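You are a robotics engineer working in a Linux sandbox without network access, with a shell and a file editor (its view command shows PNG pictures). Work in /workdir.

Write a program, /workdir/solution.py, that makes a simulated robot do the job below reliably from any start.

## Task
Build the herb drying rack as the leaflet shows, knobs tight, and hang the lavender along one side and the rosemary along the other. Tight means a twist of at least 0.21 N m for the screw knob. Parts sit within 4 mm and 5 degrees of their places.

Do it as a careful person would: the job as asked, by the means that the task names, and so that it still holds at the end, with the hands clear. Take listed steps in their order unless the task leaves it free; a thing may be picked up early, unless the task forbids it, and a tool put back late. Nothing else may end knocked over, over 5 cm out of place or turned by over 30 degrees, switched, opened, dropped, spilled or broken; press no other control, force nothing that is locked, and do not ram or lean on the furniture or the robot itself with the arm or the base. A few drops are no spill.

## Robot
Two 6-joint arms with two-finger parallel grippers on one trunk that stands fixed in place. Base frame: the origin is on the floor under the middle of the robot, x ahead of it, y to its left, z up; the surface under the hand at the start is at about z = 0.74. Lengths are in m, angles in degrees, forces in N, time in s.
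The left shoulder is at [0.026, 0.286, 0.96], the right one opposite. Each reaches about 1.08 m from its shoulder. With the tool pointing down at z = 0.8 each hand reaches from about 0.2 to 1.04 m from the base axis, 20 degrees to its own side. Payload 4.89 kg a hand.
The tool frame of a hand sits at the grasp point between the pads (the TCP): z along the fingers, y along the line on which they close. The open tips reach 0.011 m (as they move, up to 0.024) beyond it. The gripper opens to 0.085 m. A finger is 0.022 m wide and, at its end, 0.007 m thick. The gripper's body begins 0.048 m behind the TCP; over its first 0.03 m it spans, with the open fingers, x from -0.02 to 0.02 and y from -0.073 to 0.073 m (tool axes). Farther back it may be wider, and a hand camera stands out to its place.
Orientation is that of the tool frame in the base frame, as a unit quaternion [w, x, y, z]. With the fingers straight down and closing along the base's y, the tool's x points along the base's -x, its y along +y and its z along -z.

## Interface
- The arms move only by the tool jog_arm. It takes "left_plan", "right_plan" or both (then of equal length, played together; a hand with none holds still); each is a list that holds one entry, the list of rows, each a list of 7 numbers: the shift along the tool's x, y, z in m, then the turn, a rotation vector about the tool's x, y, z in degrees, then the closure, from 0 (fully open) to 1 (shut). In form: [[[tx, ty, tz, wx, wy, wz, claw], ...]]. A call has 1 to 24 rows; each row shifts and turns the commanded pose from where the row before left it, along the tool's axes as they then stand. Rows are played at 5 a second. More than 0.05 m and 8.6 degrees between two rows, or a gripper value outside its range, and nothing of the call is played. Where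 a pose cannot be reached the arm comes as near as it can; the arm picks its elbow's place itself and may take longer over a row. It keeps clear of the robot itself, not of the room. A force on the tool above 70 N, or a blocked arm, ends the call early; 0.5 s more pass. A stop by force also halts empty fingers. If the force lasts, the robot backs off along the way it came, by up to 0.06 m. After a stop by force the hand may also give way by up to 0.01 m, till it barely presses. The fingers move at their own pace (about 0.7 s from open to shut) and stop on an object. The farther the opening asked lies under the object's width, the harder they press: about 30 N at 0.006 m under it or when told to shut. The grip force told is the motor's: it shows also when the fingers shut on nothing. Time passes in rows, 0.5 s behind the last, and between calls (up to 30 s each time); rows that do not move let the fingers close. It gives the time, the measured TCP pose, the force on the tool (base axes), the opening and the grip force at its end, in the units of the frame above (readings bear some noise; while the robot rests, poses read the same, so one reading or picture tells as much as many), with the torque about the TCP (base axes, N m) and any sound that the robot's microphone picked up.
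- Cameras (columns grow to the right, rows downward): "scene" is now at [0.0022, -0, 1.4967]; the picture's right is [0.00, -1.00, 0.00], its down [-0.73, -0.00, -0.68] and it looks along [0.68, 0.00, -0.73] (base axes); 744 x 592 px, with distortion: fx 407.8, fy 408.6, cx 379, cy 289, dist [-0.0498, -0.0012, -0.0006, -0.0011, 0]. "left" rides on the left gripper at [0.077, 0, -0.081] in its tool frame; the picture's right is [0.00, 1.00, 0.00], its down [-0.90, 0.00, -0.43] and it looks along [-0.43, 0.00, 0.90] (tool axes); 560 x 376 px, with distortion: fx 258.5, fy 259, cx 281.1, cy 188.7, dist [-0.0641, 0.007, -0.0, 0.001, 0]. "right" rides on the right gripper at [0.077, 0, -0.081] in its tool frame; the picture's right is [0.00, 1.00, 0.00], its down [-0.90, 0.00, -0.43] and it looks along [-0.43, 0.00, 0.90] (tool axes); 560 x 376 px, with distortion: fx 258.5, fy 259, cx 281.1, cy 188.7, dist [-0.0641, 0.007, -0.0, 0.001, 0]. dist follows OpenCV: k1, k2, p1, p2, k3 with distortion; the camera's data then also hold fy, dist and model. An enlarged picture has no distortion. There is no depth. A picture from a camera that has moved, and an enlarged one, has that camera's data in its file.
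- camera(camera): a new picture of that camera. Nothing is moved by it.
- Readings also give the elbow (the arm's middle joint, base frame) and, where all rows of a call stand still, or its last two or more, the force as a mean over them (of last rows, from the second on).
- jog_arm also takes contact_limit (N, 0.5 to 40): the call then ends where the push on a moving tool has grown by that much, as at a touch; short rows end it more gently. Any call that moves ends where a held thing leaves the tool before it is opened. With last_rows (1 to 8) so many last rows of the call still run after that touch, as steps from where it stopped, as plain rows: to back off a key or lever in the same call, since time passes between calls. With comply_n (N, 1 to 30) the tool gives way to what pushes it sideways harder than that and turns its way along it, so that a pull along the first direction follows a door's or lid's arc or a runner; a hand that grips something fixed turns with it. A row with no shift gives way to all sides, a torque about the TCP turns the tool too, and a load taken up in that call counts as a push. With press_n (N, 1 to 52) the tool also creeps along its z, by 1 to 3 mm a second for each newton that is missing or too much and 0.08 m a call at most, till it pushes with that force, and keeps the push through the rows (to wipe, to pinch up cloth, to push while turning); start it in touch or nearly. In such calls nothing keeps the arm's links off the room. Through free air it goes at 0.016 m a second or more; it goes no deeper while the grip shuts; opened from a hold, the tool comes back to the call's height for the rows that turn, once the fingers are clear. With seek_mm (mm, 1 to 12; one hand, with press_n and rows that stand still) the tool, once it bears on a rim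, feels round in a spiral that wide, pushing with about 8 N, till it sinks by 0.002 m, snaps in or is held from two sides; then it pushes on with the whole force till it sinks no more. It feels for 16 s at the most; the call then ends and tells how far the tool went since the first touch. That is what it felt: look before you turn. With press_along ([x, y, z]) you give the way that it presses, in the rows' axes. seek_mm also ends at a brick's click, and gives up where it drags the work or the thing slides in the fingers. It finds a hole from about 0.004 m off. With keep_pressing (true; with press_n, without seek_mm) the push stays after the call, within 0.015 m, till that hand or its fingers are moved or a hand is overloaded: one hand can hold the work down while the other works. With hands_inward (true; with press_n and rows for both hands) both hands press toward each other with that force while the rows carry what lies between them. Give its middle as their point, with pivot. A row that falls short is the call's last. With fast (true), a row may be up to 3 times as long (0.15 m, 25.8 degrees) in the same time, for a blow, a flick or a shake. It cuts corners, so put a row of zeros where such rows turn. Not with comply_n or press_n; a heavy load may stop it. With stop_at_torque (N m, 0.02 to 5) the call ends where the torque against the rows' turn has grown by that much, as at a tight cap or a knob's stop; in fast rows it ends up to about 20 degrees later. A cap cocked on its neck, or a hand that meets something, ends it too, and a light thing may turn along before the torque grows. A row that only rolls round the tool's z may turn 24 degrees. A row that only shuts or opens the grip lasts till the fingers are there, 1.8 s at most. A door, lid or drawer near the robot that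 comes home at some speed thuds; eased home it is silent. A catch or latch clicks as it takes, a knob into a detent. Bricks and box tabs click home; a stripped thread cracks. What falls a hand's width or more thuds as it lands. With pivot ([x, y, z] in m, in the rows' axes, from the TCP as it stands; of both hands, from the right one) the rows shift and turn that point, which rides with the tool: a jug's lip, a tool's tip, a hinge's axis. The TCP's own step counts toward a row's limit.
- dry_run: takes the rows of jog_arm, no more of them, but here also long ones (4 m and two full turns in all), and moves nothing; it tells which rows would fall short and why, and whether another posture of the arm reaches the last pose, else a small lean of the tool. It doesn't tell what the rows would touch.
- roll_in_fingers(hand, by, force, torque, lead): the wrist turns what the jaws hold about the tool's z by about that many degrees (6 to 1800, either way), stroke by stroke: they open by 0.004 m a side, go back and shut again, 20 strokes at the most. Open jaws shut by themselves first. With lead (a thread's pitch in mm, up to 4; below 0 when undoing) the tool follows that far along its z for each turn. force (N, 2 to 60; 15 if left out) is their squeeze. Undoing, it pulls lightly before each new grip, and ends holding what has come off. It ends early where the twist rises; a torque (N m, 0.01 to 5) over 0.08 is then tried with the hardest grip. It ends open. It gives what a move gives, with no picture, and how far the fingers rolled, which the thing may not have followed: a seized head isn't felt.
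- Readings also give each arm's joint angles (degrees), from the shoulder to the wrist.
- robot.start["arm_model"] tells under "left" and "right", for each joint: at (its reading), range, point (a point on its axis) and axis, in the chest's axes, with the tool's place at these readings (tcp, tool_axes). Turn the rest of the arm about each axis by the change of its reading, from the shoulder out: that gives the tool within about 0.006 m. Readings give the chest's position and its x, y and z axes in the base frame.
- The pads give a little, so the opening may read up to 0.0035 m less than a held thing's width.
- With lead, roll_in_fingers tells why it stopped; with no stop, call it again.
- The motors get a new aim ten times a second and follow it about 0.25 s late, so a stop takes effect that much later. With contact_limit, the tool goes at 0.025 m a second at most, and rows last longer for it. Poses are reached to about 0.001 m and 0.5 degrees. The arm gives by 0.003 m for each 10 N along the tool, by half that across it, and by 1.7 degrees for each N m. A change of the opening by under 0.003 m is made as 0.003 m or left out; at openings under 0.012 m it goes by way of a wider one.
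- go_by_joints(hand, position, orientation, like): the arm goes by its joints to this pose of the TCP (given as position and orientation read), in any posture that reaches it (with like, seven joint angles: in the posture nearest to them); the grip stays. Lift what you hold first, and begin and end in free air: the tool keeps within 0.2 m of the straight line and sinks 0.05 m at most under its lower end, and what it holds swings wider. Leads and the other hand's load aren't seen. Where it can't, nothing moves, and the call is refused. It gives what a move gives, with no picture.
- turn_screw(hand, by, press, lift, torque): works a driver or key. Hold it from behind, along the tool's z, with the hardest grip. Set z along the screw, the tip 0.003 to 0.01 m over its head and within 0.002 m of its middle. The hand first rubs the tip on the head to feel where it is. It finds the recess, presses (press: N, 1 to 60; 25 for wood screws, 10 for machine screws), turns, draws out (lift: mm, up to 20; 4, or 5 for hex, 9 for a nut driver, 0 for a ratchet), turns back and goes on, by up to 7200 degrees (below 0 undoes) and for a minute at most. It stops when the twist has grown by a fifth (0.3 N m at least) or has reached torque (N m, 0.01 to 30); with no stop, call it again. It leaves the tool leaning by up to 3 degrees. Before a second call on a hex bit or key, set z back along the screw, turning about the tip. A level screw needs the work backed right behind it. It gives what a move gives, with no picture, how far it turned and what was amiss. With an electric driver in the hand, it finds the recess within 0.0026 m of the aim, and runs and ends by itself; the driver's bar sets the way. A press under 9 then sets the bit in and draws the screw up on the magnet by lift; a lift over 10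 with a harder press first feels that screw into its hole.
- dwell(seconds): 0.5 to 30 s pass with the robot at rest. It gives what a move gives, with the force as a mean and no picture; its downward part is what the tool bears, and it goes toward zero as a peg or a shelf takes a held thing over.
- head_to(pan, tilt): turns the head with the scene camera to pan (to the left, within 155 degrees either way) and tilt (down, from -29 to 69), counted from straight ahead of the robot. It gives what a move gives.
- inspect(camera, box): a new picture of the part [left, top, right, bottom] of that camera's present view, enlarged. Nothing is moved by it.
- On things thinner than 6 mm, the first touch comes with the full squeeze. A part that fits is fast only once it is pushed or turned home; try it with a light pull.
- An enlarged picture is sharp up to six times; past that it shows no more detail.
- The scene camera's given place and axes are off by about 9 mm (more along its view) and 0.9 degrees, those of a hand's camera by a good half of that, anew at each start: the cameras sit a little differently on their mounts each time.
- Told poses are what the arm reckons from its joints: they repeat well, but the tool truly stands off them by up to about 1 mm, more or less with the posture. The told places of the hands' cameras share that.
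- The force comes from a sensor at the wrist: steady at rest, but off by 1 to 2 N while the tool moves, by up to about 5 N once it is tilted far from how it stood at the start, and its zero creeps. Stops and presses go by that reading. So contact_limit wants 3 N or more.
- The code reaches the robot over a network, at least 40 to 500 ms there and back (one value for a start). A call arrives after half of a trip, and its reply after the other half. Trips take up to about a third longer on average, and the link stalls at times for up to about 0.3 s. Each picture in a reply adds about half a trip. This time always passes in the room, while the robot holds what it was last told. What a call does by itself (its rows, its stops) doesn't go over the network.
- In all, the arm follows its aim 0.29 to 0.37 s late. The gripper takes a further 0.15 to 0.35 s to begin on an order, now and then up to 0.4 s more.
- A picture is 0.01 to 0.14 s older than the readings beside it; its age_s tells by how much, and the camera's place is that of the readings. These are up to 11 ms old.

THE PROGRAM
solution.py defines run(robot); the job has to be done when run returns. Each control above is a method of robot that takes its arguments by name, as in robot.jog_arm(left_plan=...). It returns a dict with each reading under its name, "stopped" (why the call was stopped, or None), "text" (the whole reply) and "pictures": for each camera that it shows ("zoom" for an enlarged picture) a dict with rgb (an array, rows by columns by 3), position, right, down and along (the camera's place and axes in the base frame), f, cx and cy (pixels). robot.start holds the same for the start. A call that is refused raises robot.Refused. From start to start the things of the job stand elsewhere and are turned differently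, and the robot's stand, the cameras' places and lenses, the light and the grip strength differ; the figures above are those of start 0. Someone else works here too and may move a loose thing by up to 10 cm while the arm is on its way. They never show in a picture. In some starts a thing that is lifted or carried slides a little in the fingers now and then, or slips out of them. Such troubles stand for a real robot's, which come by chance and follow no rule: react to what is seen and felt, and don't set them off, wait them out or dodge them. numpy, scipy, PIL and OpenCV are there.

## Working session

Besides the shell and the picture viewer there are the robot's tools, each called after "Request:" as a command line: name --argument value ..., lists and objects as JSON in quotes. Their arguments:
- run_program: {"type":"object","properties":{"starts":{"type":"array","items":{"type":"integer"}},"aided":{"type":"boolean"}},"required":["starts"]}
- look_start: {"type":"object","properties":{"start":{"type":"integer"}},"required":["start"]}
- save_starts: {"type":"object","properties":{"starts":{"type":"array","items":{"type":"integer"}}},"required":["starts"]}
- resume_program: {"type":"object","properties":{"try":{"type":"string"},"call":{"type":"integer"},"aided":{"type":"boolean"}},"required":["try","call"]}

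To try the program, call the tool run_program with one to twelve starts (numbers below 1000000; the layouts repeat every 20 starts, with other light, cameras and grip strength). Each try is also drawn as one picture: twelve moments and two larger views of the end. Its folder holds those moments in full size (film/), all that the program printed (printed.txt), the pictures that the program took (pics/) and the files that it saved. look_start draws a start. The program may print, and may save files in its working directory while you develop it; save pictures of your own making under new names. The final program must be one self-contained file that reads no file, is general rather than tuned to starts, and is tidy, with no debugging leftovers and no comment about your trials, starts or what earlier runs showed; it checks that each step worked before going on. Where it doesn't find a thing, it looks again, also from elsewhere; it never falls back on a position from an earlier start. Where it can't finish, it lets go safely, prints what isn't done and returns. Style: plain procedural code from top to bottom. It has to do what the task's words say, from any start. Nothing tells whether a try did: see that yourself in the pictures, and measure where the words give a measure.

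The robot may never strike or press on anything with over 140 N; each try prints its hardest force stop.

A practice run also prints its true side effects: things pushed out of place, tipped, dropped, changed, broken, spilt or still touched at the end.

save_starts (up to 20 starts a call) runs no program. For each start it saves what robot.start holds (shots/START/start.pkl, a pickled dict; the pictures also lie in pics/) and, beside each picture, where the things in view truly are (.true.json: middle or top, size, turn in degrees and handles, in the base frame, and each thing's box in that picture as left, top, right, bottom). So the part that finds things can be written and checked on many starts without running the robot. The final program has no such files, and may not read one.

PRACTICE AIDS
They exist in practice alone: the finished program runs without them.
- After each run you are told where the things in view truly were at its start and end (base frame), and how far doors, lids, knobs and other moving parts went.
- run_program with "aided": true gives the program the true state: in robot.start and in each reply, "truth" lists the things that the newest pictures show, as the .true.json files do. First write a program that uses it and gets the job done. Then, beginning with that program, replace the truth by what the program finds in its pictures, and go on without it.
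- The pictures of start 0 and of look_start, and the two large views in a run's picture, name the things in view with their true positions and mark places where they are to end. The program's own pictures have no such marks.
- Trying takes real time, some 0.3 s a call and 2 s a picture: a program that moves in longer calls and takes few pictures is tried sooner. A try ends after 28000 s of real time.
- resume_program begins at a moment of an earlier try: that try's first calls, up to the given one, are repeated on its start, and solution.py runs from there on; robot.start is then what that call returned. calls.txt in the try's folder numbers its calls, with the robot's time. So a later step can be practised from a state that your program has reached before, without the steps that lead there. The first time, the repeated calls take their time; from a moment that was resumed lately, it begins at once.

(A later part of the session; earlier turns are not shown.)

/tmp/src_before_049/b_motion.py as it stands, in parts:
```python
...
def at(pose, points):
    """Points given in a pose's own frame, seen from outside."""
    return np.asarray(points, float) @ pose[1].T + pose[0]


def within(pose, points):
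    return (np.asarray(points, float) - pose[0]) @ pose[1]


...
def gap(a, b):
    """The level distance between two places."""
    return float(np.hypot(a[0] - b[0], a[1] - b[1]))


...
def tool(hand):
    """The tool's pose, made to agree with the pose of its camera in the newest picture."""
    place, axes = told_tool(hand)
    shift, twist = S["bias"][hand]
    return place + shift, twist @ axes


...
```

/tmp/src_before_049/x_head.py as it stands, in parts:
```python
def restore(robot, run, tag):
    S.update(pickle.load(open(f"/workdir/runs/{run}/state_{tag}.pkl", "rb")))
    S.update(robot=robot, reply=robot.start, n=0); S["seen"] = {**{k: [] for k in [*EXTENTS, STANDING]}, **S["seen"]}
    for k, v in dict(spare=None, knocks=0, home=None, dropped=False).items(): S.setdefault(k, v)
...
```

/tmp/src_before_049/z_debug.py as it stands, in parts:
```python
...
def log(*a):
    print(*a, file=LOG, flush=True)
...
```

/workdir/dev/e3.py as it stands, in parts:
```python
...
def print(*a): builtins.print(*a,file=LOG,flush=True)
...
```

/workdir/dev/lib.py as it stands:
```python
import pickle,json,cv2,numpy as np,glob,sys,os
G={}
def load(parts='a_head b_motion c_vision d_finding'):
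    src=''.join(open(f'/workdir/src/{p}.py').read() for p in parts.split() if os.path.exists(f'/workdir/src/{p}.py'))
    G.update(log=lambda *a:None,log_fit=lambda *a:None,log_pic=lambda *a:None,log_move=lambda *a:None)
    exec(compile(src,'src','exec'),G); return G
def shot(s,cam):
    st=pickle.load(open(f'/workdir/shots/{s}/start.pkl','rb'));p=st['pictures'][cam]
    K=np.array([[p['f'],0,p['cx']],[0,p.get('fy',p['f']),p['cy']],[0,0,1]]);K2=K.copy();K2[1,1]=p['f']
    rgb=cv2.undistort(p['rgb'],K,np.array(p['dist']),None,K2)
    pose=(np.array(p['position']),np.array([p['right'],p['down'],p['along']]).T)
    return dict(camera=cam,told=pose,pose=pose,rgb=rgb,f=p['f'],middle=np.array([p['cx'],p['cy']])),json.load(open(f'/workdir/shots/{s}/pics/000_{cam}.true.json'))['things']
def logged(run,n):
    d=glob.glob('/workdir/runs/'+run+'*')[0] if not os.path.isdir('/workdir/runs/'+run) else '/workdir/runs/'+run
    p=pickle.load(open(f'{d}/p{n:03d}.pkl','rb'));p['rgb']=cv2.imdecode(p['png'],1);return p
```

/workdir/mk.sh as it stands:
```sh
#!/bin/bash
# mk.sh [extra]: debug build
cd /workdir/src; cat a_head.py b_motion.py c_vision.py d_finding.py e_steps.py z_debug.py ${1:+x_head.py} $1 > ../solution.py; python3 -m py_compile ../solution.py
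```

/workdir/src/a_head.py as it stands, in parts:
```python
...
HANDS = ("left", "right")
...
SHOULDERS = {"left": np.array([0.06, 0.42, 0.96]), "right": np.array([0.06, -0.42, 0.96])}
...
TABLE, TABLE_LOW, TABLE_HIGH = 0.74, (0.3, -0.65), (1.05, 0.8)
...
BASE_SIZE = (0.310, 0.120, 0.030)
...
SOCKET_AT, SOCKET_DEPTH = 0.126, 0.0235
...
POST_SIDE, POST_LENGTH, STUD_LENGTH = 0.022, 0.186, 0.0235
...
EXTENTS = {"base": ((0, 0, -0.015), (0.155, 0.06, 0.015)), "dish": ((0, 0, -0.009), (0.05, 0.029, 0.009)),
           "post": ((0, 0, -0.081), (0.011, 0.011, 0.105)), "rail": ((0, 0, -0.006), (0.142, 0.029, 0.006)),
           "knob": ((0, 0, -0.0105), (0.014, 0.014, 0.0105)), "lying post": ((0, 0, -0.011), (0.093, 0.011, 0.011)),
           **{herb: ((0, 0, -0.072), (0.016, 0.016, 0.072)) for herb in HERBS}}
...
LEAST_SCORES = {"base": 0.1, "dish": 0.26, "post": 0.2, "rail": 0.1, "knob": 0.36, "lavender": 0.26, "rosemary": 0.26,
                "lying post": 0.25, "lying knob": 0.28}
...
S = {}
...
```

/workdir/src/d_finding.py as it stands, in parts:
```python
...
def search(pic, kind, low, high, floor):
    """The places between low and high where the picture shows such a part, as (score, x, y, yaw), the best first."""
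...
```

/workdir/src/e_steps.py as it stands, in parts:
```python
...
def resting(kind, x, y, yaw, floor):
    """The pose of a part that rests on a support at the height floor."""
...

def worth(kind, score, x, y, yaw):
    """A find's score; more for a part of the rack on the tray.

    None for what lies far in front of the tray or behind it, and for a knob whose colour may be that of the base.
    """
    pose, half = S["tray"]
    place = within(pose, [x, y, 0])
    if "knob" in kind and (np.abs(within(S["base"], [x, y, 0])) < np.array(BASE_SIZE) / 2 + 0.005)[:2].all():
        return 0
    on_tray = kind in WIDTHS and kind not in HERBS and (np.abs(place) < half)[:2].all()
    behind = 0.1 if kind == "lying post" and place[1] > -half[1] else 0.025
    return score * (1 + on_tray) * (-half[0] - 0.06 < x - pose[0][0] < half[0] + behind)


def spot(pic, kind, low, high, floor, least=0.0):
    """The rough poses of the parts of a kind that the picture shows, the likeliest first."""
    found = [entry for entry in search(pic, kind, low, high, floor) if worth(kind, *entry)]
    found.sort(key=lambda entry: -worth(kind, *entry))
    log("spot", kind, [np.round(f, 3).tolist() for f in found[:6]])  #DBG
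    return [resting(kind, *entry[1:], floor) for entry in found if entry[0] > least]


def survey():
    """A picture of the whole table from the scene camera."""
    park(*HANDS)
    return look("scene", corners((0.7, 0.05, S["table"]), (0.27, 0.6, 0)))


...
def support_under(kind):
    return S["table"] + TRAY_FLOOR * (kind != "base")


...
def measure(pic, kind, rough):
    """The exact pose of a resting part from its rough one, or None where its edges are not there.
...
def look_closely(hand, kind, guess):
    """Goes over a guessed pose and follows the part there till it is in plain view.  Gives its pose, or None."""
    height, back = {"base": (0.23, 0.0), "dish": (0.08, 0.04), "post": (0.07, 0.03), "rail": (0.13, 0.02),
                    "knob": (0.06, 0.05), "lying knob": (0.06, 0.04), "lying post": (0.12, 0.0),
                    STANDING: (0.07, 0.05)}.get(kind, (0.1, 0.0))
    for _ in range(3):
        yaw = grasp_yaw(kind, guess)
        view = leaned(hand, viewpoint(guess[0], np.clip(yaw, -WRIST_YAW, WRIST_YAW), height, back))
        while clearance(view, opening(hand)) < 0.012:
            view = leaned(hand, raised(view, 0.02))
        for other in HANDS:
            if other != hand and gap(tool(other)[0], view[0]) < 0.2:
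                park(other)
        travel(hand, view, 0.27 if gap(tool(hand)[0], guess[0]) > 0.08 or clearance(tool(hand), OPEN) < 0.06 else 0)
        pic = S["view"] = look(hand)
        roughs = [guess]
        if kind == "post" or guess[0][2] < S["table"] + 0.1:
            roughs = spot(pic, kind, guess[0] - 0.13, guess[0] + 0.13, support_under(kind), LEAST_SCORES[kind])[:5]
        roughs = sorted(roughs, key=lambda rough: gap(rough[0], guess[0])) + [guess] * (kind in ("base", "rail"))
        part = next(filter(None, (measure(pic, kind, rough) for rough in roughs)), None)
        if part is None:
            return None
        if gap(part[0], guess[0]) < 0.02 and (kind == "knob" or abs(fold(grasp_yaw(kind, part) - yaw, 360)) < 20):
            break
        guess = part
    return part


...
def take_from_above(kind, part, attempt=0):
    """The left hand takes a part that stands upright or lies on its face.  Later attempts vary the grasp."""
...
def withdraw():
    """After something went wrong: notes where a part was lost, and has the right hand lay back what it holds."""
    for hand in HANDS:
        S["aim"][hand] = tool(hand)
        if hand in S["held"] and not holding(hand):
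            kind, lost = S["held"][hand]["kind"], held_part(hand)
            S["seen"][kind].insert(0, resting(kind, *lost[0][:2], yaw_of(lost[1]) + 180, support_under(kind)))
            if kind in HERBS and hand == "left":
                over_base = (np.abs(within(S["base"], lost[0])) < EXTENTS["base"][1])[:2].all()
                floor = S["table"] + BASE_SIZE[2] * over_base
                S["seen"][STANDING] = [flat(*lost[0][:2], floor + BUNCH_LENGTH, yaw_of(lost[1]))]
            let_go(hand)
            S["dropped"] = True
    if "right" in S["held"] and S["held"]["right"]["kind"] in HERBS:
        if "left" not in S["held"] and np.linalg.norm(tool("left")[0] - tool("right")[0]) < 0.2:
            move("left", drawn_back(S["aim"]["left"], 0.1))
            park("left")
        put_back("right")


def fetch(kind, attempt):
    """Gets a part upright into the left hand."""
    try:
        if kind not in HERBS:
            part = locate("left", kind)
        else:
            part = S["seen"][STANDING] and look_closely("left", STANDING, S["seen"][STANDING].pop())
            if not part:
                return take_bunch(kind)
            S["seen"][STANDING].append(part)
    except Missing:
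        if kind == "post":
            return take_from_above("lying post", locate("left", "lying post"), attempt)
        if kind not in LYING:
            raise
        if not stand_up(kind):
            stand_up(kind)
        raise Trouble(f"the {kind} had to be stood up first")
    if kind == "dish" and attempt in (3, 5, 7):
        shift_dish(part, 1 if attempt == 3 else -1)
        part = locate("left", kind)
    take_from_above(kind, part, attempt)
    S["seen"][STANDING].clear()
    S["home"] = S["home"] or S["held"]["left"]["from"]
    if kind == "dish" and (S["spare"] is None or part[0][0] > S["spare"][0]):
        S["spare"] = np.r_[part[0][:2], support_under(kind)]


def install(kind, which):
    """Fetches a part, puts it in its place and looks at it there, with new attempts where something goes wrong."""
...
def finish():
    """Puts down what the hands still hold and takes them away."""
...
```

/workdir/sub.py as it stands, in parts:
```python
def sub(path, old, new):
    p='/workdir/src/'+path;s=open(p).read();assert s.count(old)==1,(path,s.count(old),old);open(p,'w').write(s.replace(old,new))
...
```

Request:
resume_program --try "033_start73" --call 42 --aided true

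```text
start 73: the program ran to its end; ended at 493 s after 192 calls; force stops 0; side effects: none; picture: runs/052_start73/film.png
truly, at the start (base frame, m): herb rack base middle [0.735, 0.081, 0.755], turned -84.0 degrees; rack post middle [0.845, 0.38, 0.848], turned -91.0 degrees; bud dish middle [0.608, 0.344, 0.753], turned -91.0 degrees; rack post middle [0.844, 0.305, 0.848], turned -91.0 degrees; bud dish middle [0.698, 0.343, 0.753], turned -91.0 degrees; slotted rail middle [0.721, 0.455, 0.75], turned -1.0 degrees; lavender bunch middle [0.627, -0.145, 0.756], turned -93.0 degrees; lavender bunch middle [0.625, -0.201, 0.756], turned -93.0 degrees; lavender bunch middle [0.624, -0.257, 0.756], turned -93.0 degrees; lavender bunch middle [0.622, -0.313, 0.756], turned -93.0 degrees; rosemary bunch middle [0.797, -0.15, 0.756], turned -93.0 degrees; rosemary bunch middle [0.795, -0.206, 0.756], turned -93.0 degrees; rosemary bunch middle [0.793, -0.262, 0.756], turned -93.0 degrees; rosemary bunch middle [0.792, -0.318, 0.756], turned -93.0 degrees; screw knob middle [0.785, 0.362, 0.754], turned -106.0 degrees; screw knob middle [0.776, 0.306, 0.754], turned 89.0 degrees
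truly, at the end (base frame, m): herb rack base middle [0.735, 0.081, 0.755], turned -84.0 degrees; rack post middle [0.748, -0.044, 0.851], turned -84.0 degrees; bud dish middle [0.741, 0.027, 0.774], turned -84.0 degrees; rack post middle [0.722, 0.206, 0.851], turned 96.0 degrees; bud dish middle [0.729, 0.136, 0.774], turned -84.0 degrees; slotted rail middle [0.721, 0.455, 0.75], turned -1.0 degrees; lavender bunch middle [0.627, -0.145, 0.756], turned -93.0 degrees; lavender bunch middle [0.625, -0.201, 0.756], turned -93.0 degrees; lavender bunch middle [0.624, -0.257, 0.756], turned -93.0 degrees; lavender bunch middle [0.622, -0.313, 0.756], turned -93.0 degrees; rosemary bunch middle [0.797, -0.15, 0.756], turned -93.0 degrees; rosemary bunch middle [0.795, -0.206, 0.756], turned -93.0 degrees; rosemary bunch middle [0.793, -0.262, 0.756], turned -93.0 degrees; rosemary bunch middle [0.792, -0.318, 0.756], turned -93.0 degrees; screw knob middle [0.785, 0.362, 0.754], turned -106.0 degrees; screw knob middle [0.776, 0.306, 0.754], turned 89.0 degrees
drop 0.89 [([94, -121, 2], 2, 105)]
Trying again: dropped.
ok
Trying again: the post is no longer where it was seen.
drop 0.85 [([-52, -102, -18], -87, 90)]
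Trying again: dropped.
ok
```

Request:
resume_program --try "033_start77" --call 48 --aided true

```text
start 77: the program ran to its end; ended at 660 s after 296 calls; force stops 0; side effects: none; picture: runs/053_start77/film.png
truly, at the start (base frame, m): herb rack base middle [0.678, -0.025, 0.755], turned -73.0 degrees; rack post middle [0.792, 0.297, 0.848], turned -87.0 degrees; bud dish middle [0.557, 0.247, 0.753], turned -87.0 degrees; rack post middle [0.796, 0.222, 0.848], turned -87.0 degrees; bud dish middle [0.647, 0.251, 0.753], turned -87.0 degrees; slotted rail middle [0.664, 0.364, 0.75], turned 3.0 degrees; lavender bunch middle [0.582, -0.256, 0.756], turned -91.0 degrees; lavender bunch middle [0.582, -0.312, 0.756], turned -91.0 degrees; lavender bunch middle [0.582, -0.368, 0.756], turned -91.0 degrees; lavender bunch middle [0.582, -0.424, 0.756], turned -91.0 degrees; rosemary bunch middle [0.752, -0.256, 0.756], turned -91.0 degrees; rosemary bunch middle [0.752, -0.312, 0.756], turned -91.0 degrees; rosemary bunch middle [0.752, -0.368, 0.756], turned -91.0 degrees; rosemary bunch middle [0.752, -0.424, 0.756], turned -91.0 degrees; screw knob middle [0.73, 0.266, 0.754], turned -3.0 degrees; screw knob middle [0.719, 0.19, 0.754], turned -50.0 degrees
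truly, at the end (base frame, m): herb rack base middle [0.629, -0.024, 0.755], turned -73.0 degrees; rack post middle [0.711, -0.023, 0.751], turned 110.0 degrees; bud dish middle [0.645, -0.076, 0.774], turned -73.0 degrees; rack post middle [0.758, -0.086, 0.751], turned -153.0 degrees; bud dish middle [0.613, 0.028, 0.774], turned -73.0 degrees; slotted rail middle [0.664, 0.364, 0.75], turned 3.0 degrees; lavender bunch middle [0.582, -0.256, 0.756], turned -91.0 degrees; lavender bunch middle [0.582, -0.312, 0.756], turned -91.0 degrees; lavender bunch middle [0.582, -0.368, 0.756], turned -91.0 degrees; lavender bunch middle [0.582, -0.424, 0.756], turned -91.0 degrees; rosemary bunch middle [0.752, -0.256, 0.756], turned -91.0 degrees; rosemary bunch middle [0.752, -0.312, 0.756], turned -91.0 degrees; rosemary bunch middle [0.752, -0.368, 0.756], turned -91.0 degrees; rosemary bunch middle [0.752, -0.424, 0.756], turned -91.0 degrees; screw knob middle [0.73, 0.266, 0.754], turned -3.0 degrees; screw knob middle [0.719, 0.19, 0.754], turned -50.0 degrees
drop 0.60 []
Trying again: dropped.
drop 0.34 []
Trying again: dropped.
drop 0.48 []
Trying again: dropped.
drop 0.62 [([22, 78, -18], -75, 90), ([97, 105, -18], -81, 90)]
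Trying again: dropped.
Trying again: the post is no longer where it was seen.
Trying again: the fingers met something on their way to the lying post.
Trying again: the fingers met something on their way to the lying post.
Trying again: the fingers met something on their way to the lying post.
Trying again: the fingers met something on their way to the lying post.
Trying again: the fingers met something on their way to the lying post.
Trying again: the post is no longer where it was seen.
Trying again: the post is no longer where it was seen.
failed a post could not be put in its place
```

```bash
cd /workdir; cat dev/lg.sh dev/last.sh; grep -n "DROPPED\|TROUBLE\|^==" runs/051_start74/log.txt | head -30; awk '/DROPPED/{n++} n==1' runs/051_start74/log.txt | cut -c1-170 | head -42
```

```text
#!/bin/bash
# lg.sh run 'from' nlines [width]
awk -v a="$2" 'index($0,a){f=1} f' /workdir/runs/$1/log.txt | sed -e "s/; the commanded pose.*//" -e "s/{'contact_limit': \([0-9.]*\)}/L\1/" -e "s/stopped in row \([0-9]*\) (\(left\|right\) hand): the force on the tool changed by as much as was asked/TOUCH\1/" -e 's/_outline//' -e 's/  */ /g' | head -$3 | cut -c1-${4:-150}
#!/bin/bash
# last.sh run from nlines width : log after the last drop
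tac /workdir/runs/$1/log.txt | awk '/DROPPED/{exit} {print}' | tac | awk -v a="$2" 'index($0,a){f=1} f' | sed -e "s/; the commanded pose.*//" -e "s/{'contact_limit': \([0-9.]*\)}/L\1/" -e "s/stopped in row \([0-9]*\) (\(left\|right\) hand): the force on the tool changed by as much as was asked/TOUCH\1/" -e 's/_outline//' -e 's/T=\[[^]]*\]//' -e 's/  */ /g' | grep -v "^pic" | head -$3 | cut -c1-${4:-150}
1:== post 1 0 94.4
15:DROPPED
16:TROUBLE dropped
17:== post 1 1 117.2
39:TROUBLE the left hand fell short of its goal
40:== post 1 2 146.4
61:DROPPED
62:TROUBLE dropped
63:== post 1 3 173.3
167:TROUBLE the left hand fell short of its goal
168:== post 1 4 302.1
170:TROUBLE the left hand fell short of its goal
171:== post 1 5 303.3
195:TROUBLE the left hand fell short of its goal
196:== post 1 6 341.7
198:TROUBLE the left hand fell short of its goal
199:== post 1 7 342.9
223:TROUBLE the left hand fell short of its goal
224:== post 1 8 380.7
226:TROUBLE the left hand fell short of its goal
227:== post 1 9 381.9
251:TROUBLE the left hand fell short of its goal
252:== post 1 10 420.0
254:TROUBLE the left hand fell short of its goal
255:== post 1 11 421.2
279:TROUBLE the left hand fell short of its goal
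DROPPED
TROUBLE dropped
== post 1 1 117.2
  t=119 l p=[ 736.2  247.4 1008.9] z=[0.1 0.1] yaw=-2.2 F=[-0.5, -0.4, 0.5] T=[ 0.05 -0.07  0.  ] w=32.0 g=0  
  t=121 l p=[ 677.5   52.4 1002.2] z=[-0.2 -0.1] yaw=-3.7 F=[-0.6, 0.5, 0.9] T=[-0.07 -0.1   0.  ] w=32.0 g=0  
pic 4 left f=876
FIT [4] post_outline sup=0.17 m=-12 at=[655.7  57.1 931. ] yaw=-3.9 d=[-1.9  2.5 -0.1] [-0.3  0.  -0. ] err=[-115.3 -284.4    6. ] tilt=0
  t=124 l p=[764.8 246.7 998.8] z=[ 0.2 -0.4] yaw=-2.3 F=[-1.1, 0.0, 0.6] T=[ 0.   -0.17  0.  ] w=32.0 g=0  
pic 5 left f=231
spot post [[0.483, 0.77, 0.34, 0.0]]
FIT [5] post_outline sup=0.79 m=9 at=[770.4 339.6 926.3] yaw=-14.5 d=[ 0.1 -0.1 -2.3] [  0.2   0.2 -14.5] err=[-0.8 -1.2  1.3] tilt=0
  t=126 l p=[798.8 331.7 996.4] z=[-0.1 -0.3] yaw=-14.5 F=[-0.1, -0.4, 0.3] T=[ 0.07 -0.02  0.  ] w=32.0 g=0  
pic 6 left f=231
spot post [[0.379, 0.793, 0.467, 0.0], [0.615, 0.77, 0.34, 0.0]]
FIT [6] post_outline sup=1.00 m=16 at=[771.4 340.9 925.3] yaw=-4.5 d=[ 1.   1.3 -3.3] [ 0.  -0.1 -4.5] err=[ 0.6 -0.1  0.3] tilt=0
  t=128 l p=[770.8 341.1 958.5] z=[-0.1 -0.3] yaw=-4.6 F=[-0.3, 0.2, 0.2] T=[-0.05 -0.04 -0.01] w=39.9 g=0  
pic 7 left f=630
FIT [6, 7] post_outline sup=0.87 m=16 at=[771.8 341.  923.7] yaw=-5.2 d=[ 0.4  0.1 -1.6] [ 0.  -0.  -0.6] err=[ 0.8 -0.  -1.3] tilt=0
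  t=131 l p=[771.6 340.9 912.9] z=[-0.  -0.2] yaw=-5.1 F=[-0.5, 0.4, 0.6] T=[-0.04 -0.07 -0.02] w=39.9 g=0 {'contact_limit': 4.0} 
  t=133 l p=[771.6 340.9 913. ] z=[-0.  -0.2] yaw=-5.1 F=[-0.6, 0.6, 0.7] T=[-0.07 -0.09 -0.01] w=21.9 g=43  
  t=134 l p=[771.3 340.8 953.1] z=[-0.  -0.2] yaw=-5.1 F=[-0.5, 0.1, -1.0] T=[-0.01 -0.09 -0.02] w=21.9 g=43  
  t=142 l p=[ 400.4  500.7 1129.5] z=[-0.5 -1. ] yaw=-0.2 F=[-0.1, -0.3, 0.0] T=[ 0.05 -0.04 -0.02] w=28.1 g=0  
pic 8 scene f=305
  t=146 l p=[657.4  54.8 965. ] z=[0.1 0.2] yaw=-3.9 F=[-0.5, 0.1, 0.5] T=[-0.01 -0.09  0.  ] w=28.1 g=0  
TROUBLE the left hand fell short of its goal
== post 1 2 146.4
  t=148 l p=[657.4  54.9 965.1] z=[0.1 0.2] yaw=-3.9 F=[-0.4, 0.0, 0.6] T=[ 0.   -0.07  0.  ] w=32.0 g=0  
  t=149 l p=[ 677.9   53.9 1001.6] z=[-0.2  0. ] yaw=-3.9 F=[-0.7, 0.2, 0.2] T=[-0.04 -0.12 -0.01] w=32.0 g=0  
pic 9 left f=871
FIT [9] post_outline sup=0.25 m=-12 at=[649.   54.9 930.7] yaw=-3.6 d=[-8.6 -0.2 -0.4] [-0.1  0.4  0.2] err=[-14.6 -84.2  55.7] tilt=90
  t=151 l p=[687.8  52.3 998.4] z=[-0.2 -0.1] yaw=-3.9 F=[-0.8, 0.2, 0.4] T=[-0.03 -0.14 -0.01] w=32.0 g=0  
pic 10 left f=231
spot post []
  t=154 l p=[812.3 470.2 998. ] z=[-0.1 -0.4] yaw=-0.3 F=[-0.6, -0.1, -0.1] T=[ 0.02 -0.09  0.  ] w=32.0 g=0  
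pic 11 left f=231
spot post [[0.628, 0.795, 0.477, 0.0], [0.119, 0.762, 0.522, 0.0]]
FIT [11] post_outline sup=0.90 m=13 at=[797.9 477.2 928.5] yaw=-0.2 d=[ 2.9 -0.3 -0.1] [-0.1  0.1 -0.2] err=[ 0.8  0.  -0.5] tilt=0
  t=156 l p=[797.4 477.2 962.1] z=[0.  0.2] yaw=-0.3 F=[-0.6, 0.3, 0.3] T=[-0.05 -0.09  0.  ] w=39.9 g=0  
pic 12 left f=628
FIT [11, 12] post_outline sup=0.85 m=14 at=[798.2 477.3 927.7] yaw=-0.8 d=[ 0.3  0.1 -0.9] [-0.1  0.1 -0.6] err=[ 1.1  0.2 -1.3] tilt=0
  t=159 l p=[798.1 477.2 916.3] z=[ 0.1 -0.5] yaw=-0.7 F=[-1.0, -0.1, 0.9] T=[ 0.02 -0.14  0.01] w=39.9 g=0 {'contact_limit': 4.0} 
  t=161 l p=[798.1 477.2 916.2] z=[ 0.1 -0.5] yaw=-0.7 F=[-1.1, 0.3, 1.0] T=[ 0.02 -0.17  0.01] w=21.9 g=43  
```

```bash
cd /workdir; sed -n '140,200p' runs/051_start74/log.txt | grep -v "^pic" | sed -e 's/T=\[[^]]*\]//' -e 's/  */ /g' | cut -c1-190
```

```text
FIT [32] lying_post_outline sup=0.75 m=10 at=[ 627.6 -217.2 1065.9] yaw=-0.3 d=[-1.1 3.6 -0.1] [ 0. 0. -0.3] err=[-11.2 49.1 -50.4] tilt=90
FIT [33] stud_outline sup=0.56 m=-1 at=[ 528.9 -208.3 1058.9] yaw=-0.3 d=[0. 0.9 5.8] [-0. -0. -0.] err=[-29.1 0.3 -0.2] tilt=90
FIT [34] stud_outline sup=0.91 m=11 at=[ 719.7 -208.9 1057.8] yaw=-0.3 d=[ 0.8 0.5 -0.9] [ 0. 0. -0.] err=[-0.3 0.5 -1.1] tilt=90
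 t=271 r p=[ 558.9 -289.7 1138.6] z=[ 0.2 40.3] yaw=0.0 F=[1.4, 1.1, 0.0] w=60.0 g=0 
 t=272 r p=[ 559.8 -238.1 1087.4] z=[-0.1 40.7] yaw=0.0 F=[0.8, 1.1, 0.1] w=38.1 g=0 
FIT [32, 35] lying_post_outline sup=0.73 m=7 at=[ 627.1 -213.1 1062.6] yaw=-0.4 d=[-0.6 0.5 -5.2] [ 0. -1.1 -0.1] err=[-10.2 53.1 -53.7] tilt=90
 t=275 r p=[ 559.5 -213.1 1063.7] z=[ 1.1 40.5] yaw=-0.7 F=[0.6, 1.1, 0.3] w=38.1 g=0 {'contact_limit': 4.0} 
 t=276 r p=[ 559.5 -213.1 1063.8] z=[ 1. 40.5] yaw=-0.6 F=[1.0, 0.8, 0.4] w=21.9 g=43 
 t=278 l p=[ 628. -199.8 1068.4] z=[ -0. -40.5] yaw=0.1 F=[-2.0, 1.8, 1.2] w=38.1 g=0 
 t=280 l p=[ 628.9 -65.6 1202.4] z=[ -0. -40.5] yaw=0.1 F=[-2.3, 1.5, 0.7] w=38.1 g=0 
 t=283 r p=[ 559.6 -212.9 1064.3] z=[-0.3 40.6] yaw=90.2 F=[1.2, 1.2, -0.2] w=21.9 g=43 
 t=285 l p=[ 559.8 -34.2 1226.3] z=[ 0.1 -40.5] yaw=0.1 F=[-2.2, 2.3, 1.1] w=42.0 g=0 
FIT [36] post_outline sup=0.89 m=10 at=[ 560.4 -94.8 1171. ] yaw=0.3 d=[ 0.9 -4.5 -1.6] [-0.7 -0.1 0.2] err=[ 1.5 -0.8 -0.6] tilt=46
 t=286 l p=[ 561.1 -71. 1194.7] z=[ -0. -40.8] yaw=-0.1 F=[-2.1, 1.9, 1.3] w=42.0 g=0 
FIT [36, 37] post_outline sup=0.77 m=11 at=[ 560.1 -93.7 1171.7] yaw=1.3 d=[-0.2 0.4 1.3] [-0.1 -0. 0.7] err=[1.3 0.3 0.1] tilt=46
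 t=289 l p=[ 560.3 -101.2 1164.4] z=[ 0.2 -41.1] yaw=1.0 F=[-2.3, 2.0, 1.1] w=42.0 g=0 {'contact_limit': 4.0} 
 t=291 l p=[ 560.3 -101.1 1164.6] z=[ 0.2 -41.1] yaw=1.0 F=[-2.1, 1.8, 1.1] w=21.9 g=43 
 t=292 r p=[ 559.7 -212.7 1064. ] z=[-0.4 40.6] yaw=90.2 F=[1.1, 1.0, 0.1] w=34.3 g=0 
 t=294 r p=[ 559.4 -297.8 1148.6] z=[ 0.1 40.6] yaw=89.9 F=[1.2, 1.6, 0.0] w=34.3 g=0 
 t=298 r p=[ 400.5 -500.5 1148.1] z=[ 0.2 -0. ] yaw=0.1 F=[0.1, 0.0, -0.9] w=34.3 g=0 
 t=299 l p=[ 560.2 -101.3 1204.7] z=[ 0.2 -41. ] yaw=1.0 F=[-3.1, 2.0, -1.0] w=21.9 g=43 
 t=302 l p=[657.7 53.4 974.9] z=[ 0. -0.9] yaw=-3.9 F=[-1.6, -1.9, 23.9] w=21.9 g=43 
TROUBLE the left hand fell short of its goal
== post 1 4 302.1
 t=303 l p=[ 657.2 54.1 1002.2] z=[-0.2 -0.1] yaw=-3.8 F=[0.3, 0.6, -1.0] w=21.9 g=43 
TROUBLE the left hand fell short of its goal
== post 1 5 303.3
 t=308 l p=[ 649.9 431.8 1019.8] z=[-0. -0.] yaw=-0.3 F=[-0.7, 0.9, 0.2] w=21.9 g=43 
 t=311 l p=[651. 431.6 949.1] z=[-0. -0.] yaw=0.1 F=[-0.2, 0.3, -0.3] w=21.9 g=43 {'contact_limit': 4.0} 
 t=314 l p=[650.7 431.5 919.4] z=[-0. -0.] yaw=0.1 F=[-0.8, 1.0, 0.7] w=21.9 g=43 {'contact_limit': 4.0} ['stopped in row 7 (left hand): the force on the tool changed by as much as was asked
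 t=315 l p=[650.7 431.5 919.5] z=[-0. -0.] yaw=0.1 F=[-0.8, 0.7, 0.5] w=32.0 g=0 
 t=316 l p=[650.1 432.2 979.3] z=[0.2 0.1] yaw=0.2 F=[-0.2, 0.5, 0.6] w=32.0 g=0 
 t=320 l p=[665.5 181.2 998.3] z=[0.2 0.2] yaw=-94.2 F=[-0.3, 0.4, 0.9] w=32.0 g=0 
spot base [[0.157, 0.666, 0.179, 88.0]]
FIT [38] base_outline sup=0.84 m=14 at=[666. 179.9 768.5] yaw=-93.9 d=[-1.1 0.3 -0.1] [ 0. 0.2 -1.9] err=[ 1. -1.1 -1.5] tilt=0
 t=326 l p=[ 676.9 53. 1000.8] z=[0.1 0.1] yaw=-4.4 F=[0.1, 0.8, 0.5] w=32.0 g=0 
FIT [39] post_outline sup=0.16 m=-14 at=[657.1 49.5 931.2] yaw=-3.3 d=[ 0.1 -4.7 0. ] [-0.2 0.1 0.6] err=[ -6. -90.8 56.2] tilt=90
 t=330 l p=[679.5 432.2 998.7] z=[-0.1 -0. ] yaw=-0.3 F=[-0.1, 0.2, 0.6] w=32.0 g=0 
spot post [[0.603, 0.648, 0.429, 0.0]]
FIT [40] post_outline sup=0.97 m=18 at=[648.6 430.1 928.3] yaw=0.4 d=[ 0.8 0.7 -0.3] [-0.1 -0. 0.4] err=[ 1.6 -1. -0.7] tilt=0
 t=332 l p=[648.2 429.8 962.5] z=[-0.1 0.1] yaw=0.3 F=[0.2, 0.5, 0.9] w=39.9 g=0 
FIT [40, 41] post_outline sup=0.87 m=14 at=[648.6 430.3 928.1] yaw=0.5 d=[ 0. 0.2 -0.2] [-0.1 -0. 0.1] err=[ 1.6 -0.8 -0.9] tilt=0
 t=335 l p=[648.6 430. 917.4] z=[-0.1 0. ] yaw=0.2 F=[0.0, 0.6, 1.0] w=39.9 g=0 {'contact_limit': 4.0} 
 t=337 l p=[648.6 430. 917.5] z=[-0.1 -0.1] yaw=0.7 F=[0.0, 0.3, 1.1] w=21.9 g=43 
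 t=338 l p=[648.3 430.1 957.4] z=[-0.1 -0.1] yaw=0.7 F=[-0.2, 0.4, -0.7] w=21.9 g=43 
 t=342 l p=[658.4 51.6 972.8] z=[ 0.3 -0.8] yaw=-3.6 F=[-1.4, -2.5, 20.1] w=21.9 g=43 
TROUBLE the left hand fell short of its goal
== post 1 6 341.7
 t=343 l p=[ 657.8 53.5 1002.7] z=[0.1 0.1] yaw=-3.6 F=[-0.6, 0.9, -0.6] w=21.9 g=42 
TROUBLE the left hand fell short of its goal
== post 1 7 342.9
 t=347 l p=[ 651.1 431.9 1017.9] z=[-0.1 -0.5] yaw=0.1 F=[-0.7, 1.2, 0.1] w=21.9 g=43 
```

```bash
cd /workdir; dev/last.sh 053_start77 "lying post" 48 170
```

```text
spot lying post [[0.381, 0.75, -0.078, 102.0], [0.187, 0.59, 0.355, 21.0], [0.185, 0.725, 0.362, 21.0], [0.183, 0.705, -0.008, 108.0]]
 t=319 l p=[750.5 -77. 884.6] z=[0. 0.3] yaw=-77.8 F=[-0.1, 0.2, 0.6] w=40.0 g=0 
spot lying post [[0.467, 0.757, -0.08, 105.0], [0.129, 0.847, -0.135, 12.0], [0.126, 0.692, -0.108, 27.0], [0.116, 0.77, -0.13, 96.0], [0.108, 0.67, -0.028, 24.0]]
FIT [42] lying_post sup=0.89 m=8 at=[754.4 -76.1 758.1] yaw=-73.0 d=[-4.6 -1.9 -6.8] [-0. 0. 2.] err=[ -3.6 10. -73.9] tilt=90
 t=322 l p=[735.4 -12.1 792. ] z=[ 0. -0.1] yaw=-73.3 F=[-0.9, -0.1, 0.3] w=40.0 g=0 
FIT [42, 43] lying_post sup=0.73 m=13 at=[755.1 -78.6 754.2] yaw=-73.0 d=[ 2.6 -0.1 -3.9] [ 0. -0.2 -0. ] err=[ -2.8 7.2 -77.8] tilt=90
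 t=323 l p=[736.5 -14.9 785. ] z=[-0. -0.1] yaw=-73.3 F=[-0.3, -1.7, 1.1] w=40.0 g=0 L4.0 ['TOUCH4
 t=325 l p=[735.1 -13.3 792. ] z=[-0. -0.1] yaw=-72.7 F=[-0.1, -0.3, 0.2] w=40.0 g=0 
TROUBLE the fingers met something on their way to the lying post
== post 1 6 324.6
 t=330 l p=[ 398.2 499.2 1147.9] z=[0.4 0.1] yaw=-0.2 F=[-0.6, 0.0, -0.1] w=40.0 g=0 
 t=330 r p=[ 400.2 -500.4 1148.4] z=[-0.1 0.1] yaw=0.3 F=[-0.1, 0.4, -0.4] w=40.5 g=0 
spot post []
 t=331 r p=[ 400.2 -500.4 1148.4] z=[-0.1 0.1] yaw=0.3 F=[-0.1, 0.5, -0.1] w=40.5 g=0 
 t=335 l p=[ 717.6 299.8 1069.2] z=[-0.1 0.4] yaw=-90.0 F=[-0.2, -0.4, 0.4] w=40.0 g=0 
spot post [[0.269, 0.718, 0.375, 0.0], [0.193, 0.62, 0.37, 0.0], [0.115, 0.445, 0.332, 0.0], [0.112, 0.448, 0.397, 0.0]]
 t=339 l p=[746.6 375. 999.8] z=[ 0.3 -0.2] yaw=0.1 F=[-0.4, -1.0, 0.8] w=40.0 g=0 
spot post [[0.262, 0.675, 0.372, 0.0], [0.236, 0.725, 0.375, 0.0]]
FIT [46] post sup=0.57 m=0 at=[724. 374.2 930.9] yaw=0.5 d=[-1. -0.8 2. ] [ 0.2 -0. 0.5] err=[ 14.1 397.5 98.9] tilt=90
FIT [46] post sup=0.57 m=-2 at=[669.5 372.4 928.8] yaw=-14.6 d=[-5.5 -0.1 -0. ] [ -0. 0. -14.6] err=[-40.5 395.3 96.8] tilt=90
 t=341 l p=[649.4 370.2 999.6] z=[-0. -0.1] yaw=0.1 F=[-0.2, -0.3, 0.7] w=40.0 g=0 
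spot post [[0.245, 0.673, 0.37, 0.0], [0.184, 0.578, 0.37, 0.0]]
FIT [47] post sup=0.53 m=-2 at=[672.6 371.9 931.1] yaw=2.3 d=[0.1 1.9 2.3] [-0. 0.1 2.3] err=[-37.5 394.9 99.1] tilt=90
 t=344 l p=[474.5 332.9 999. ] z=[-0.1 -0.1] yaw=0.1 F=[-0.4, 0.0, 0.1] w=40.0 g=0 
spot post [[0.357, 0.533, 0.345, 0.0]]
FIT [48] post sup=0.59 m=-2 at=[525.1 343.8 927.9] yaw=-14.0 d=[-7.4 -1.2 -1. ] [ -0.6 -0.2 -14. ] err=[-184.7 365.9 95.9] tilt=90
 t=346 r p=[ 400.3 -500.2 1148.5] z=[-0.1 -0. ] yaw=-0.3 F=[-0.4, 0.2, -0.5] w=40.5 g=0 
 t=349 l p=[ 719.2 549.8 1069.6] z=[-0.2 0.1] yaw=-90.0 F=[-0.7, -0.4, 0.1] w=40.0 g=0 
spot post [[0.132, 0.448, 0.645, 0.0]]
 t=354 l p=[477.8 645.2 998.9] z=[ 0.1 -0.2] yaw=-0.3 F=[-0.1, -0.3, 0.1] w=40.0 g=0 
spot post []
 t=356 l p=[ 400. 500.8 1148. ] z=[0.1 0. ] yaw=0.1 F=[0.2, -1.3, -0.8] w=40.0 g=0 
 t=360 r p=[ 718.5 -200.2 1071.4] z=[ 0. -0.4] yaw=89.7 F=[-0.1, 0.4, -0.2] w=40.5 g=0 
spot post [[0.157, 0.448, -0.27, 0.0], [0.106, 0.45, -0.32, 0.0]]
 t=366 r p=[ 400.8 -499.8 1148.9] z=[0.2 0.2] yaw=0.3 F=[0.0, -0.1, -0.5] w=40.5 g=0 
 t=370 l p=[ 477.1 -269.6 996.9] z=[0.1 0.2] yaw=0.1 F=[-0.6, -0.3, 1.3] w=40.0 g=0 
spot post []
 t=372 r p=[ 400.8 -499.8 1148.8] z=[0.3 0.2] yaw=0.3 F=[0.0, 0.2, -0.5] w=40.5 g=0 
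 t=373 l p=[ 480.2 -319.6 997.9] z=[0.1 0. ] yaw=0.1 F=[-0.5, -0.5, 0.1] w=40.0 g=0 
spot post []
 t=378 l p=[ 400.1 499. 1146.9] z=[-0.1 -0.2] yaw=-0.0 F=[-0.6, -1.7, 0.1] w=40.0 g=0 
 t=382 r p=[ 718.6 -500.3 1068. ] z=[-0.3 0.1] yaw=90.1 F=[-1.1, 0.1, 0.2] w=40.5 g=0 
spot post [[0.118, 0.448, -0.515, 0.0], [0.112, 0.448, -0.598, 0.0]]
 t=386 r p=[ 400.6 -500.3 1148.2] z=[0.2 0. ] yaw=-0.0 F=[-0.2, -0.1, -0.6] w=40.5 g=0 
 t=391 l p=[754.7 -76. 878.5] z=[-0.2 0. ] yaw=-73.1 F=[-1.0, -0.8, 0.6] w=40.0 g=0 
spot lying post [[0.46, 0.757, -0.079, 105.0], [0.124, 0.692, -0.106, 27.0], [0.117, 0.769, -0.129, 96.0], [0.109, 0.669, -0.029, 24.0]]
FIT [55] lying_post sup=0.93 m=9 at=[754.2 -76.1 758.1] yaw=-73.3 d=[-3.1 -2. -6.8] [-0. 0. 1.7] err=[ -3.8 10. -73.9] tilt=90
 t=393 l p=[754.5 -76.2 791.8] z=[-0.1 0.1] yaw=-73.1 F=[-0.7, -0.6, 0.8] w=40.0 g=0 
```

```bash
cd /workdir; python3 - <<'E'
import glob,re,os,collections
c=collections.Counter();n=0
for d in sorted(glob.glob('runs/*_start*')):
    f=d+'/log.txt'
    if not os.path.exists(f): continue
    L=open(f).read()
    if 'DROPPED' in L or 'pads right' not in L: continue
    n+=1;kind=None;ev=[]
    for l in L.split('\n'):
        if l.startswith('== '): kind=l.split()[1]
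        if l.startswith('TROUBLE') and ('slip' in l or 'left the tool' in l or 'leaves' in l or 'no longer held' in l or 'lost' in l or 'stopped' in l): ev.append((kind,l[8:70]))
    if ev: print(os.path.basename(d),ev[:2],'DONE' if 'rack is built' in open(d+'/printed.txt').read() else 'not')
print(n)
E
```

```text
010_start3 [('dish', 'the left hand was stopped: stopped in row 6 (left hand): the h'), ('rail', 'the left hand was stopped: stopped in row 6 (left hand): the h')] DONE
011_start41 [('post', 'the left hand was stopped: stopped in row 2 (left hand): the h')] not
014_start46 [('post', 'the left hand was stopped: stopped in row 2 (left hand): the h')] DONE
014_start49 [('lavender', 'the left hand was stopped: stopped in row 11 (left hand): the ')] not
015_start48 [('post', 'the left hand was stopped: stopped in row 2 (left hand): the h')] DONE
016_start60 [('post', 'the left hand was stopped: stopped in row 2 (left hand): the h')] DONE
021_start68 [('dish', 'the left hand was stopped: stopped in row 5 (left hand): the h')] not
021_start72 [('rail', 'the left hand was stopped: stopped in row 9 (left hand): the h')] not
033_start58 [('rail', 'the left hand was stopped: stopped in row 14 (left hand): the ')] not
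033_start61 [('post', 'the left hand was stopped: stopped in row 5 (left hand): the h')] not
033_start74 [('knob', 'the left hand was stopped: stopped in row 16 (left hand): the '), ('knob', 'the left hand was stopped: stopped in row 13 (left hand): the ')] not
033_start76 [('post', 'the left hand was stopped: stopped in row 2 (left hand): the h')] DONE
033_start79 [('rail', 'the left hand was stopped: stopped in row 16 (left hand): the ')] not
90
```

```bash
cd /workdir/dev; cat > t39.py <<'E'
from lib import *
G=load('a_head b_motion c_vision d_finding e_steps');G['log_job']=lambda pics,o,st,sp,part,sup,m: G.update(last=(part,sup))
globals().update(G)
for d in sorted(glob.glob('/workdir/runs/049_start*')):
    run=os.path.basename(d)
    if not os.path.exists(d+'/state_dish.pkl'): continue
    S.update(pickle.load(open(d+'/state_dish.pkl','rb')))
    L=open(d+'/log.txt').read().split('\n');ns=[1]+[int(L[i-1].split()[1]) for i,l in enumerate(L) if l.startswith('spot post') and L[i-1].startswith('pic')][:2]
    out=[]
    for n in ns:
        p=logged(run,n);f=[e for e in search(p,'lying post',TABLE_LOW,TABLE_HIGH,0.744) if worth('lying post',*e)]
        for e in f[:2]:
            sup=None
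            if n>1 and e[0]>0.2: measure(p,'lying post',resting('lying post',*e[1:],0.744));sup=round(G['last'][1],2)
            out.append((n,round(float(e[0]),2),sup))
    print(run,out,flush=True)
E
time python3 t39.py
```

```text
049_start200 [(1, 0.32, None), (1, 0.29, None), (17, 0.32, np.float64(0.43)), (17, 0.19, None), (22, 0.19, None), (22, 0.15, None)]
049_start201 [(1, 0.35, None), (1, 0.32, None), (15, 0.32, np.float64(0.55)), (15, 0.2, np.float64(0.43)), (19, 0.2, np.float64(0.34)), (19, 0.16, None)]
049_start203 [(1, 0.4, None), (1, 0.36, None), (17, 0.34, np.float64(0.49)), (17, 0.31, np.float64(0.57)), (18, 0.34, np.float64(0.59)), (18, 0.18, None)]
049_start204 [(1, 0.39, None), (1, 0.35, None), (16, 0.32, np.float64(0.52)), (16, 0.22, np.float64(0.45)), (20, 0.32, np.float64(0.68)), (20, 0.24, np.float64(0.36))]
049_start205 [(1, 0.27, None), (1, 0.26, None), (17, 0.34, np.float64(0.39)), (17, 0.24, np.float64(0.36)), (21, 0.25, np.float64(0.39)), (21, 0.15, None)]
049_start206 [(1, 0.31, None), (1, 0.29, None), (19, 0.41, np.float64(0.61)), (19, 0.2, None), (23, 0.14, None), (23, 0.13, None)]
049_start207 [(1, 0.37, None), (1, 0.32, None), (15, 0.33, np.float64(0.55)), (15, 0.21, np.float64(0.36)), (19, 0.17, None), (19, 0.15, None)]
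049_start208 [(1, 0.31, None), (1, 0.28, None), (16, 0.29, np.float64(0.43)), (16, 0.19, None), (20, 0.2, np.float64(0.25)), (20, 0.2, None)]
049_start209 [(1, 0.51, None), (1, 0.44, None), (15, 0.33, np.float64(0.39)), (15, 0.22, np.float64(0.36)), (19, 0.26, np.float64(0.69)), (19, 0.19, None)]
049_start210 [(1, 0.31, None), (1, 0.31, None), (17, 0.33, np.float64(0.41)), (17, 0.22, np.float64(0.39)), (21, 0.22, np.float64(0.32)), (21, 0.16, None)]
049_start211 [(1, 0.37, None), (1, 0.35, None), (15, 0.29, np.float64(0.41)), (15, 0.21, np.float64(0.45)), (19, 0.25, np.float64(0.36)), (19, 0.15, None)]
real	2m46.575s
user	2m43.321s
sys	0m0.705s
```

```bash
cd /workdir; python3 - <<'E'
from sub import *
sub('e_steps.py','''def worth(kind''','''def over_base(place, margin=0.0):
    return (np.abs(within(S["base"], place)) < np.array(BASE_SIZE) / 2 + margin)[:2].all()


def worth(kind''')
sub('e_steps.py','''    if "knob" in kind and (np.abs(within(S["base"], [x, y, 0])) < np.array(BASE_SIZE) / 2 + 0.005)[:2].all():
''','''    if "knob" in kind and over_base([x, y, 0], 0.005):
''')
sub('e_steps.py','''                over_base = (np.abs(within(S["base"], lost[0])) < EXTENTS["base"][1])[:2].all()
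                floor = S["table"] + BASE_SIZE[2] * over_base
''','''                floor = S["table"] + BASE_SIZE[2] * over_base(lost[0])
''')
sub('e_steps.py','''            roughs = spot(pic, kind, guess[0] - 0.13, guess[0] + 0.13, support_under(kind), LEAST_SCORES[kind])[:5]
''','''            floor = guess[0][2] - POST_SIDE if kind == "lying post" else support_under(kind)
            roughs = spot(pic, kind, guess[0] - 0.13, guess[0] + 0.13, floor, LEAST_SCORES[kind])[:5]
''')
sub('e_steps.py','''def fetch(kind, attempt):
    """Gets a part upright into the left hand."""
    try:
''','''def post_across_base():
    """A post that has fallen onto the base, where it may block a socket, or None."""
    guesses = spot(survey(), "lying post", TABLE_LOW, TABLE_HIGH, S["base"][0][2], LEAST_SCORES["lying post"])
    return next((look_closely("left", "lying post", guess) for guess in guesses if over_base(guess[0], 0.02)), None)


def fetch(kind, attempt):
    """Gets a part into the left hand."""
    fallen = kind == "post" and S["dropped"] and post_across_base()
    if fallen:
        return take_from_above("lying post", fallen, attempt)
    try:
''')
E
grep -n " 17[0-9]\.[0-9] s" runs/051_start74/calls.txt
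cat > src/x_exp.py <<'E'

def run(robot):
    restore(robot, "033_start74", "dish"); S["seen"]["post"] = []
    for hand in HANDS: S["aim"][hand] = tool(hand)
    real = fetch
    def dropped_fetch(kind, attempt):
        S["dropped"] = True; return real(kind, attempt)
    globals()["fetch"] = dropped_fetch
    ends = sorted((-1, 1), key=lambda side: -gap(at(S["base"], (side * SOCKET_AT, 0, 0)), SHOULDERS["left"]))
    try:
        for side in ends:
            install("post", side); print("ok")
    except (Trouble, Missing) as why:
        print("failed", why)
    finish()
E
./mk.sh x_exp.py
```

```text
86:86 173.3 s jog_arm
87:87 175.2 s jog_arm
88:88 176.9 s jog_arm
89:89 177.1 s inspect
90:90 179.4 s jog_arm
91:91 179.6 s inspect
```

Request:
resume_program --try "051_start74" --call 86 --aided true

```text
start 74: the program ran to its end; ended at 658 s after 214 calls; force stops 0; side effects: none; picture: runs/054_start74/film.png
truly, at the start (base frame, m): herb rack base middle [0.665, 0.181, 0.755], turned -94.0 degrees; rack post middle [0.797, 0.477, 0.848], turned -91.0 degrees; bud dish middle [0.559, 0.444, 0.753], turned -91.0 degrees; rack post middle [0.795, 0.402, 0.848], turned -91.0 degrees; bud dish middle [0.65, 0.433, 0.753], turned -91.0 degrees; slotted rail middle [0.674, 0.553, 0.75], turned -1.0 degrees; lavender bunch middle [0.582, -0.056, 0.756], turned -91.0 degrees; lavender bunch middle [0.582, -0.112, 0.756], turned -91.0 degrees; lavender bunch middle [0.582, -0.168, 0.756], turned -91.0 degrees; lavender bunch middle [0.582, -0.224, 0.756], turned -91.0 degrees; rosemary bunch middle [0.752, -0.056, 0.756], turned -91.0 degrees; rosemary bunch middle [0.752, -0.112, 0.756], turned -91.0 degrees; rosemary bunch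 middle [0.752, -0.168, 0.756], turned -91.0 degrees; rosemary bunch middle [0.752, -0.224, 0.756], turned -91.0 degrees; screw knob middle [0.729, 0.479, 0.754], turned 89.0 degrees; screw knob middle [0.718, 0.391, 0.754], turned 37.0 degrees
truly, at the end (base frame, m): herb rack base middle [0.665, 0.181, 0.755], turned -94.0 degrees; rack post middle [0.649, 0.437, 0.848], turned 90.0 degrees; bud dish middle [0.662, 0.127, 0.774], turned -94.0 degrees; rack post middle [0.661, 0.142, 0.794], turned -26.0 degrees; bud dish middle [0.669, 0.235, 0.774], turned -94.0 degrees; slotted rail middle [0.674, 0.553, 0.75], turned -1.0 degrees; lavender bunch middle [0.582, -0.056, 0.756], turned -91.0 degrees; lavender bunch middle [0.582, -0.112, 0.756], turned -91.0 degrees; lavender bunch middle [0.582, -0.168, 0.756], turned -91.0 degrees; lavender bunch middle [0.582, -0.224, 0.756], turned -91.0 degrees; rosemary bunch middle [0.752, -0.056, 0.756], turned -91.0 degrees; rosemary bunch middle [0.752, -0.112, 0.756], turned -91.0 degrees; rosemary bunch middle [0.752, -0.168, 0.756], turned -91.0 degrees; rosemary bunch middle [0.752, -0.224, 0.756], turned -91.0 degrees; screw knob middle [0.729, 0.479, 0.754], turned 89.0 degrees; screw knob middle [0.718, 0.391, 0.754], turned 37.0 degrees
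Trying again: the fingers met something on their way to the lying post.
Trying again: the left hand fell short of its goal.
Trying again: the left hand fell short of its goal.
Trying again: the left hand fell short of its goal.
Trying again: the left hand fell short of its goal.
Trying again: the left hand fell short of its goal.
Trying again: the left hand fell short of its goal.
Trying again: the left hand fell short of its goal.
Trying again: the left hand fell short of its goal.
Trying again: the left hand fell short of its goal.
Trying again: the left hand fell short of its goal.
Trying again: the left hand fell short of its goal.
failed a post could not be put in its place
```

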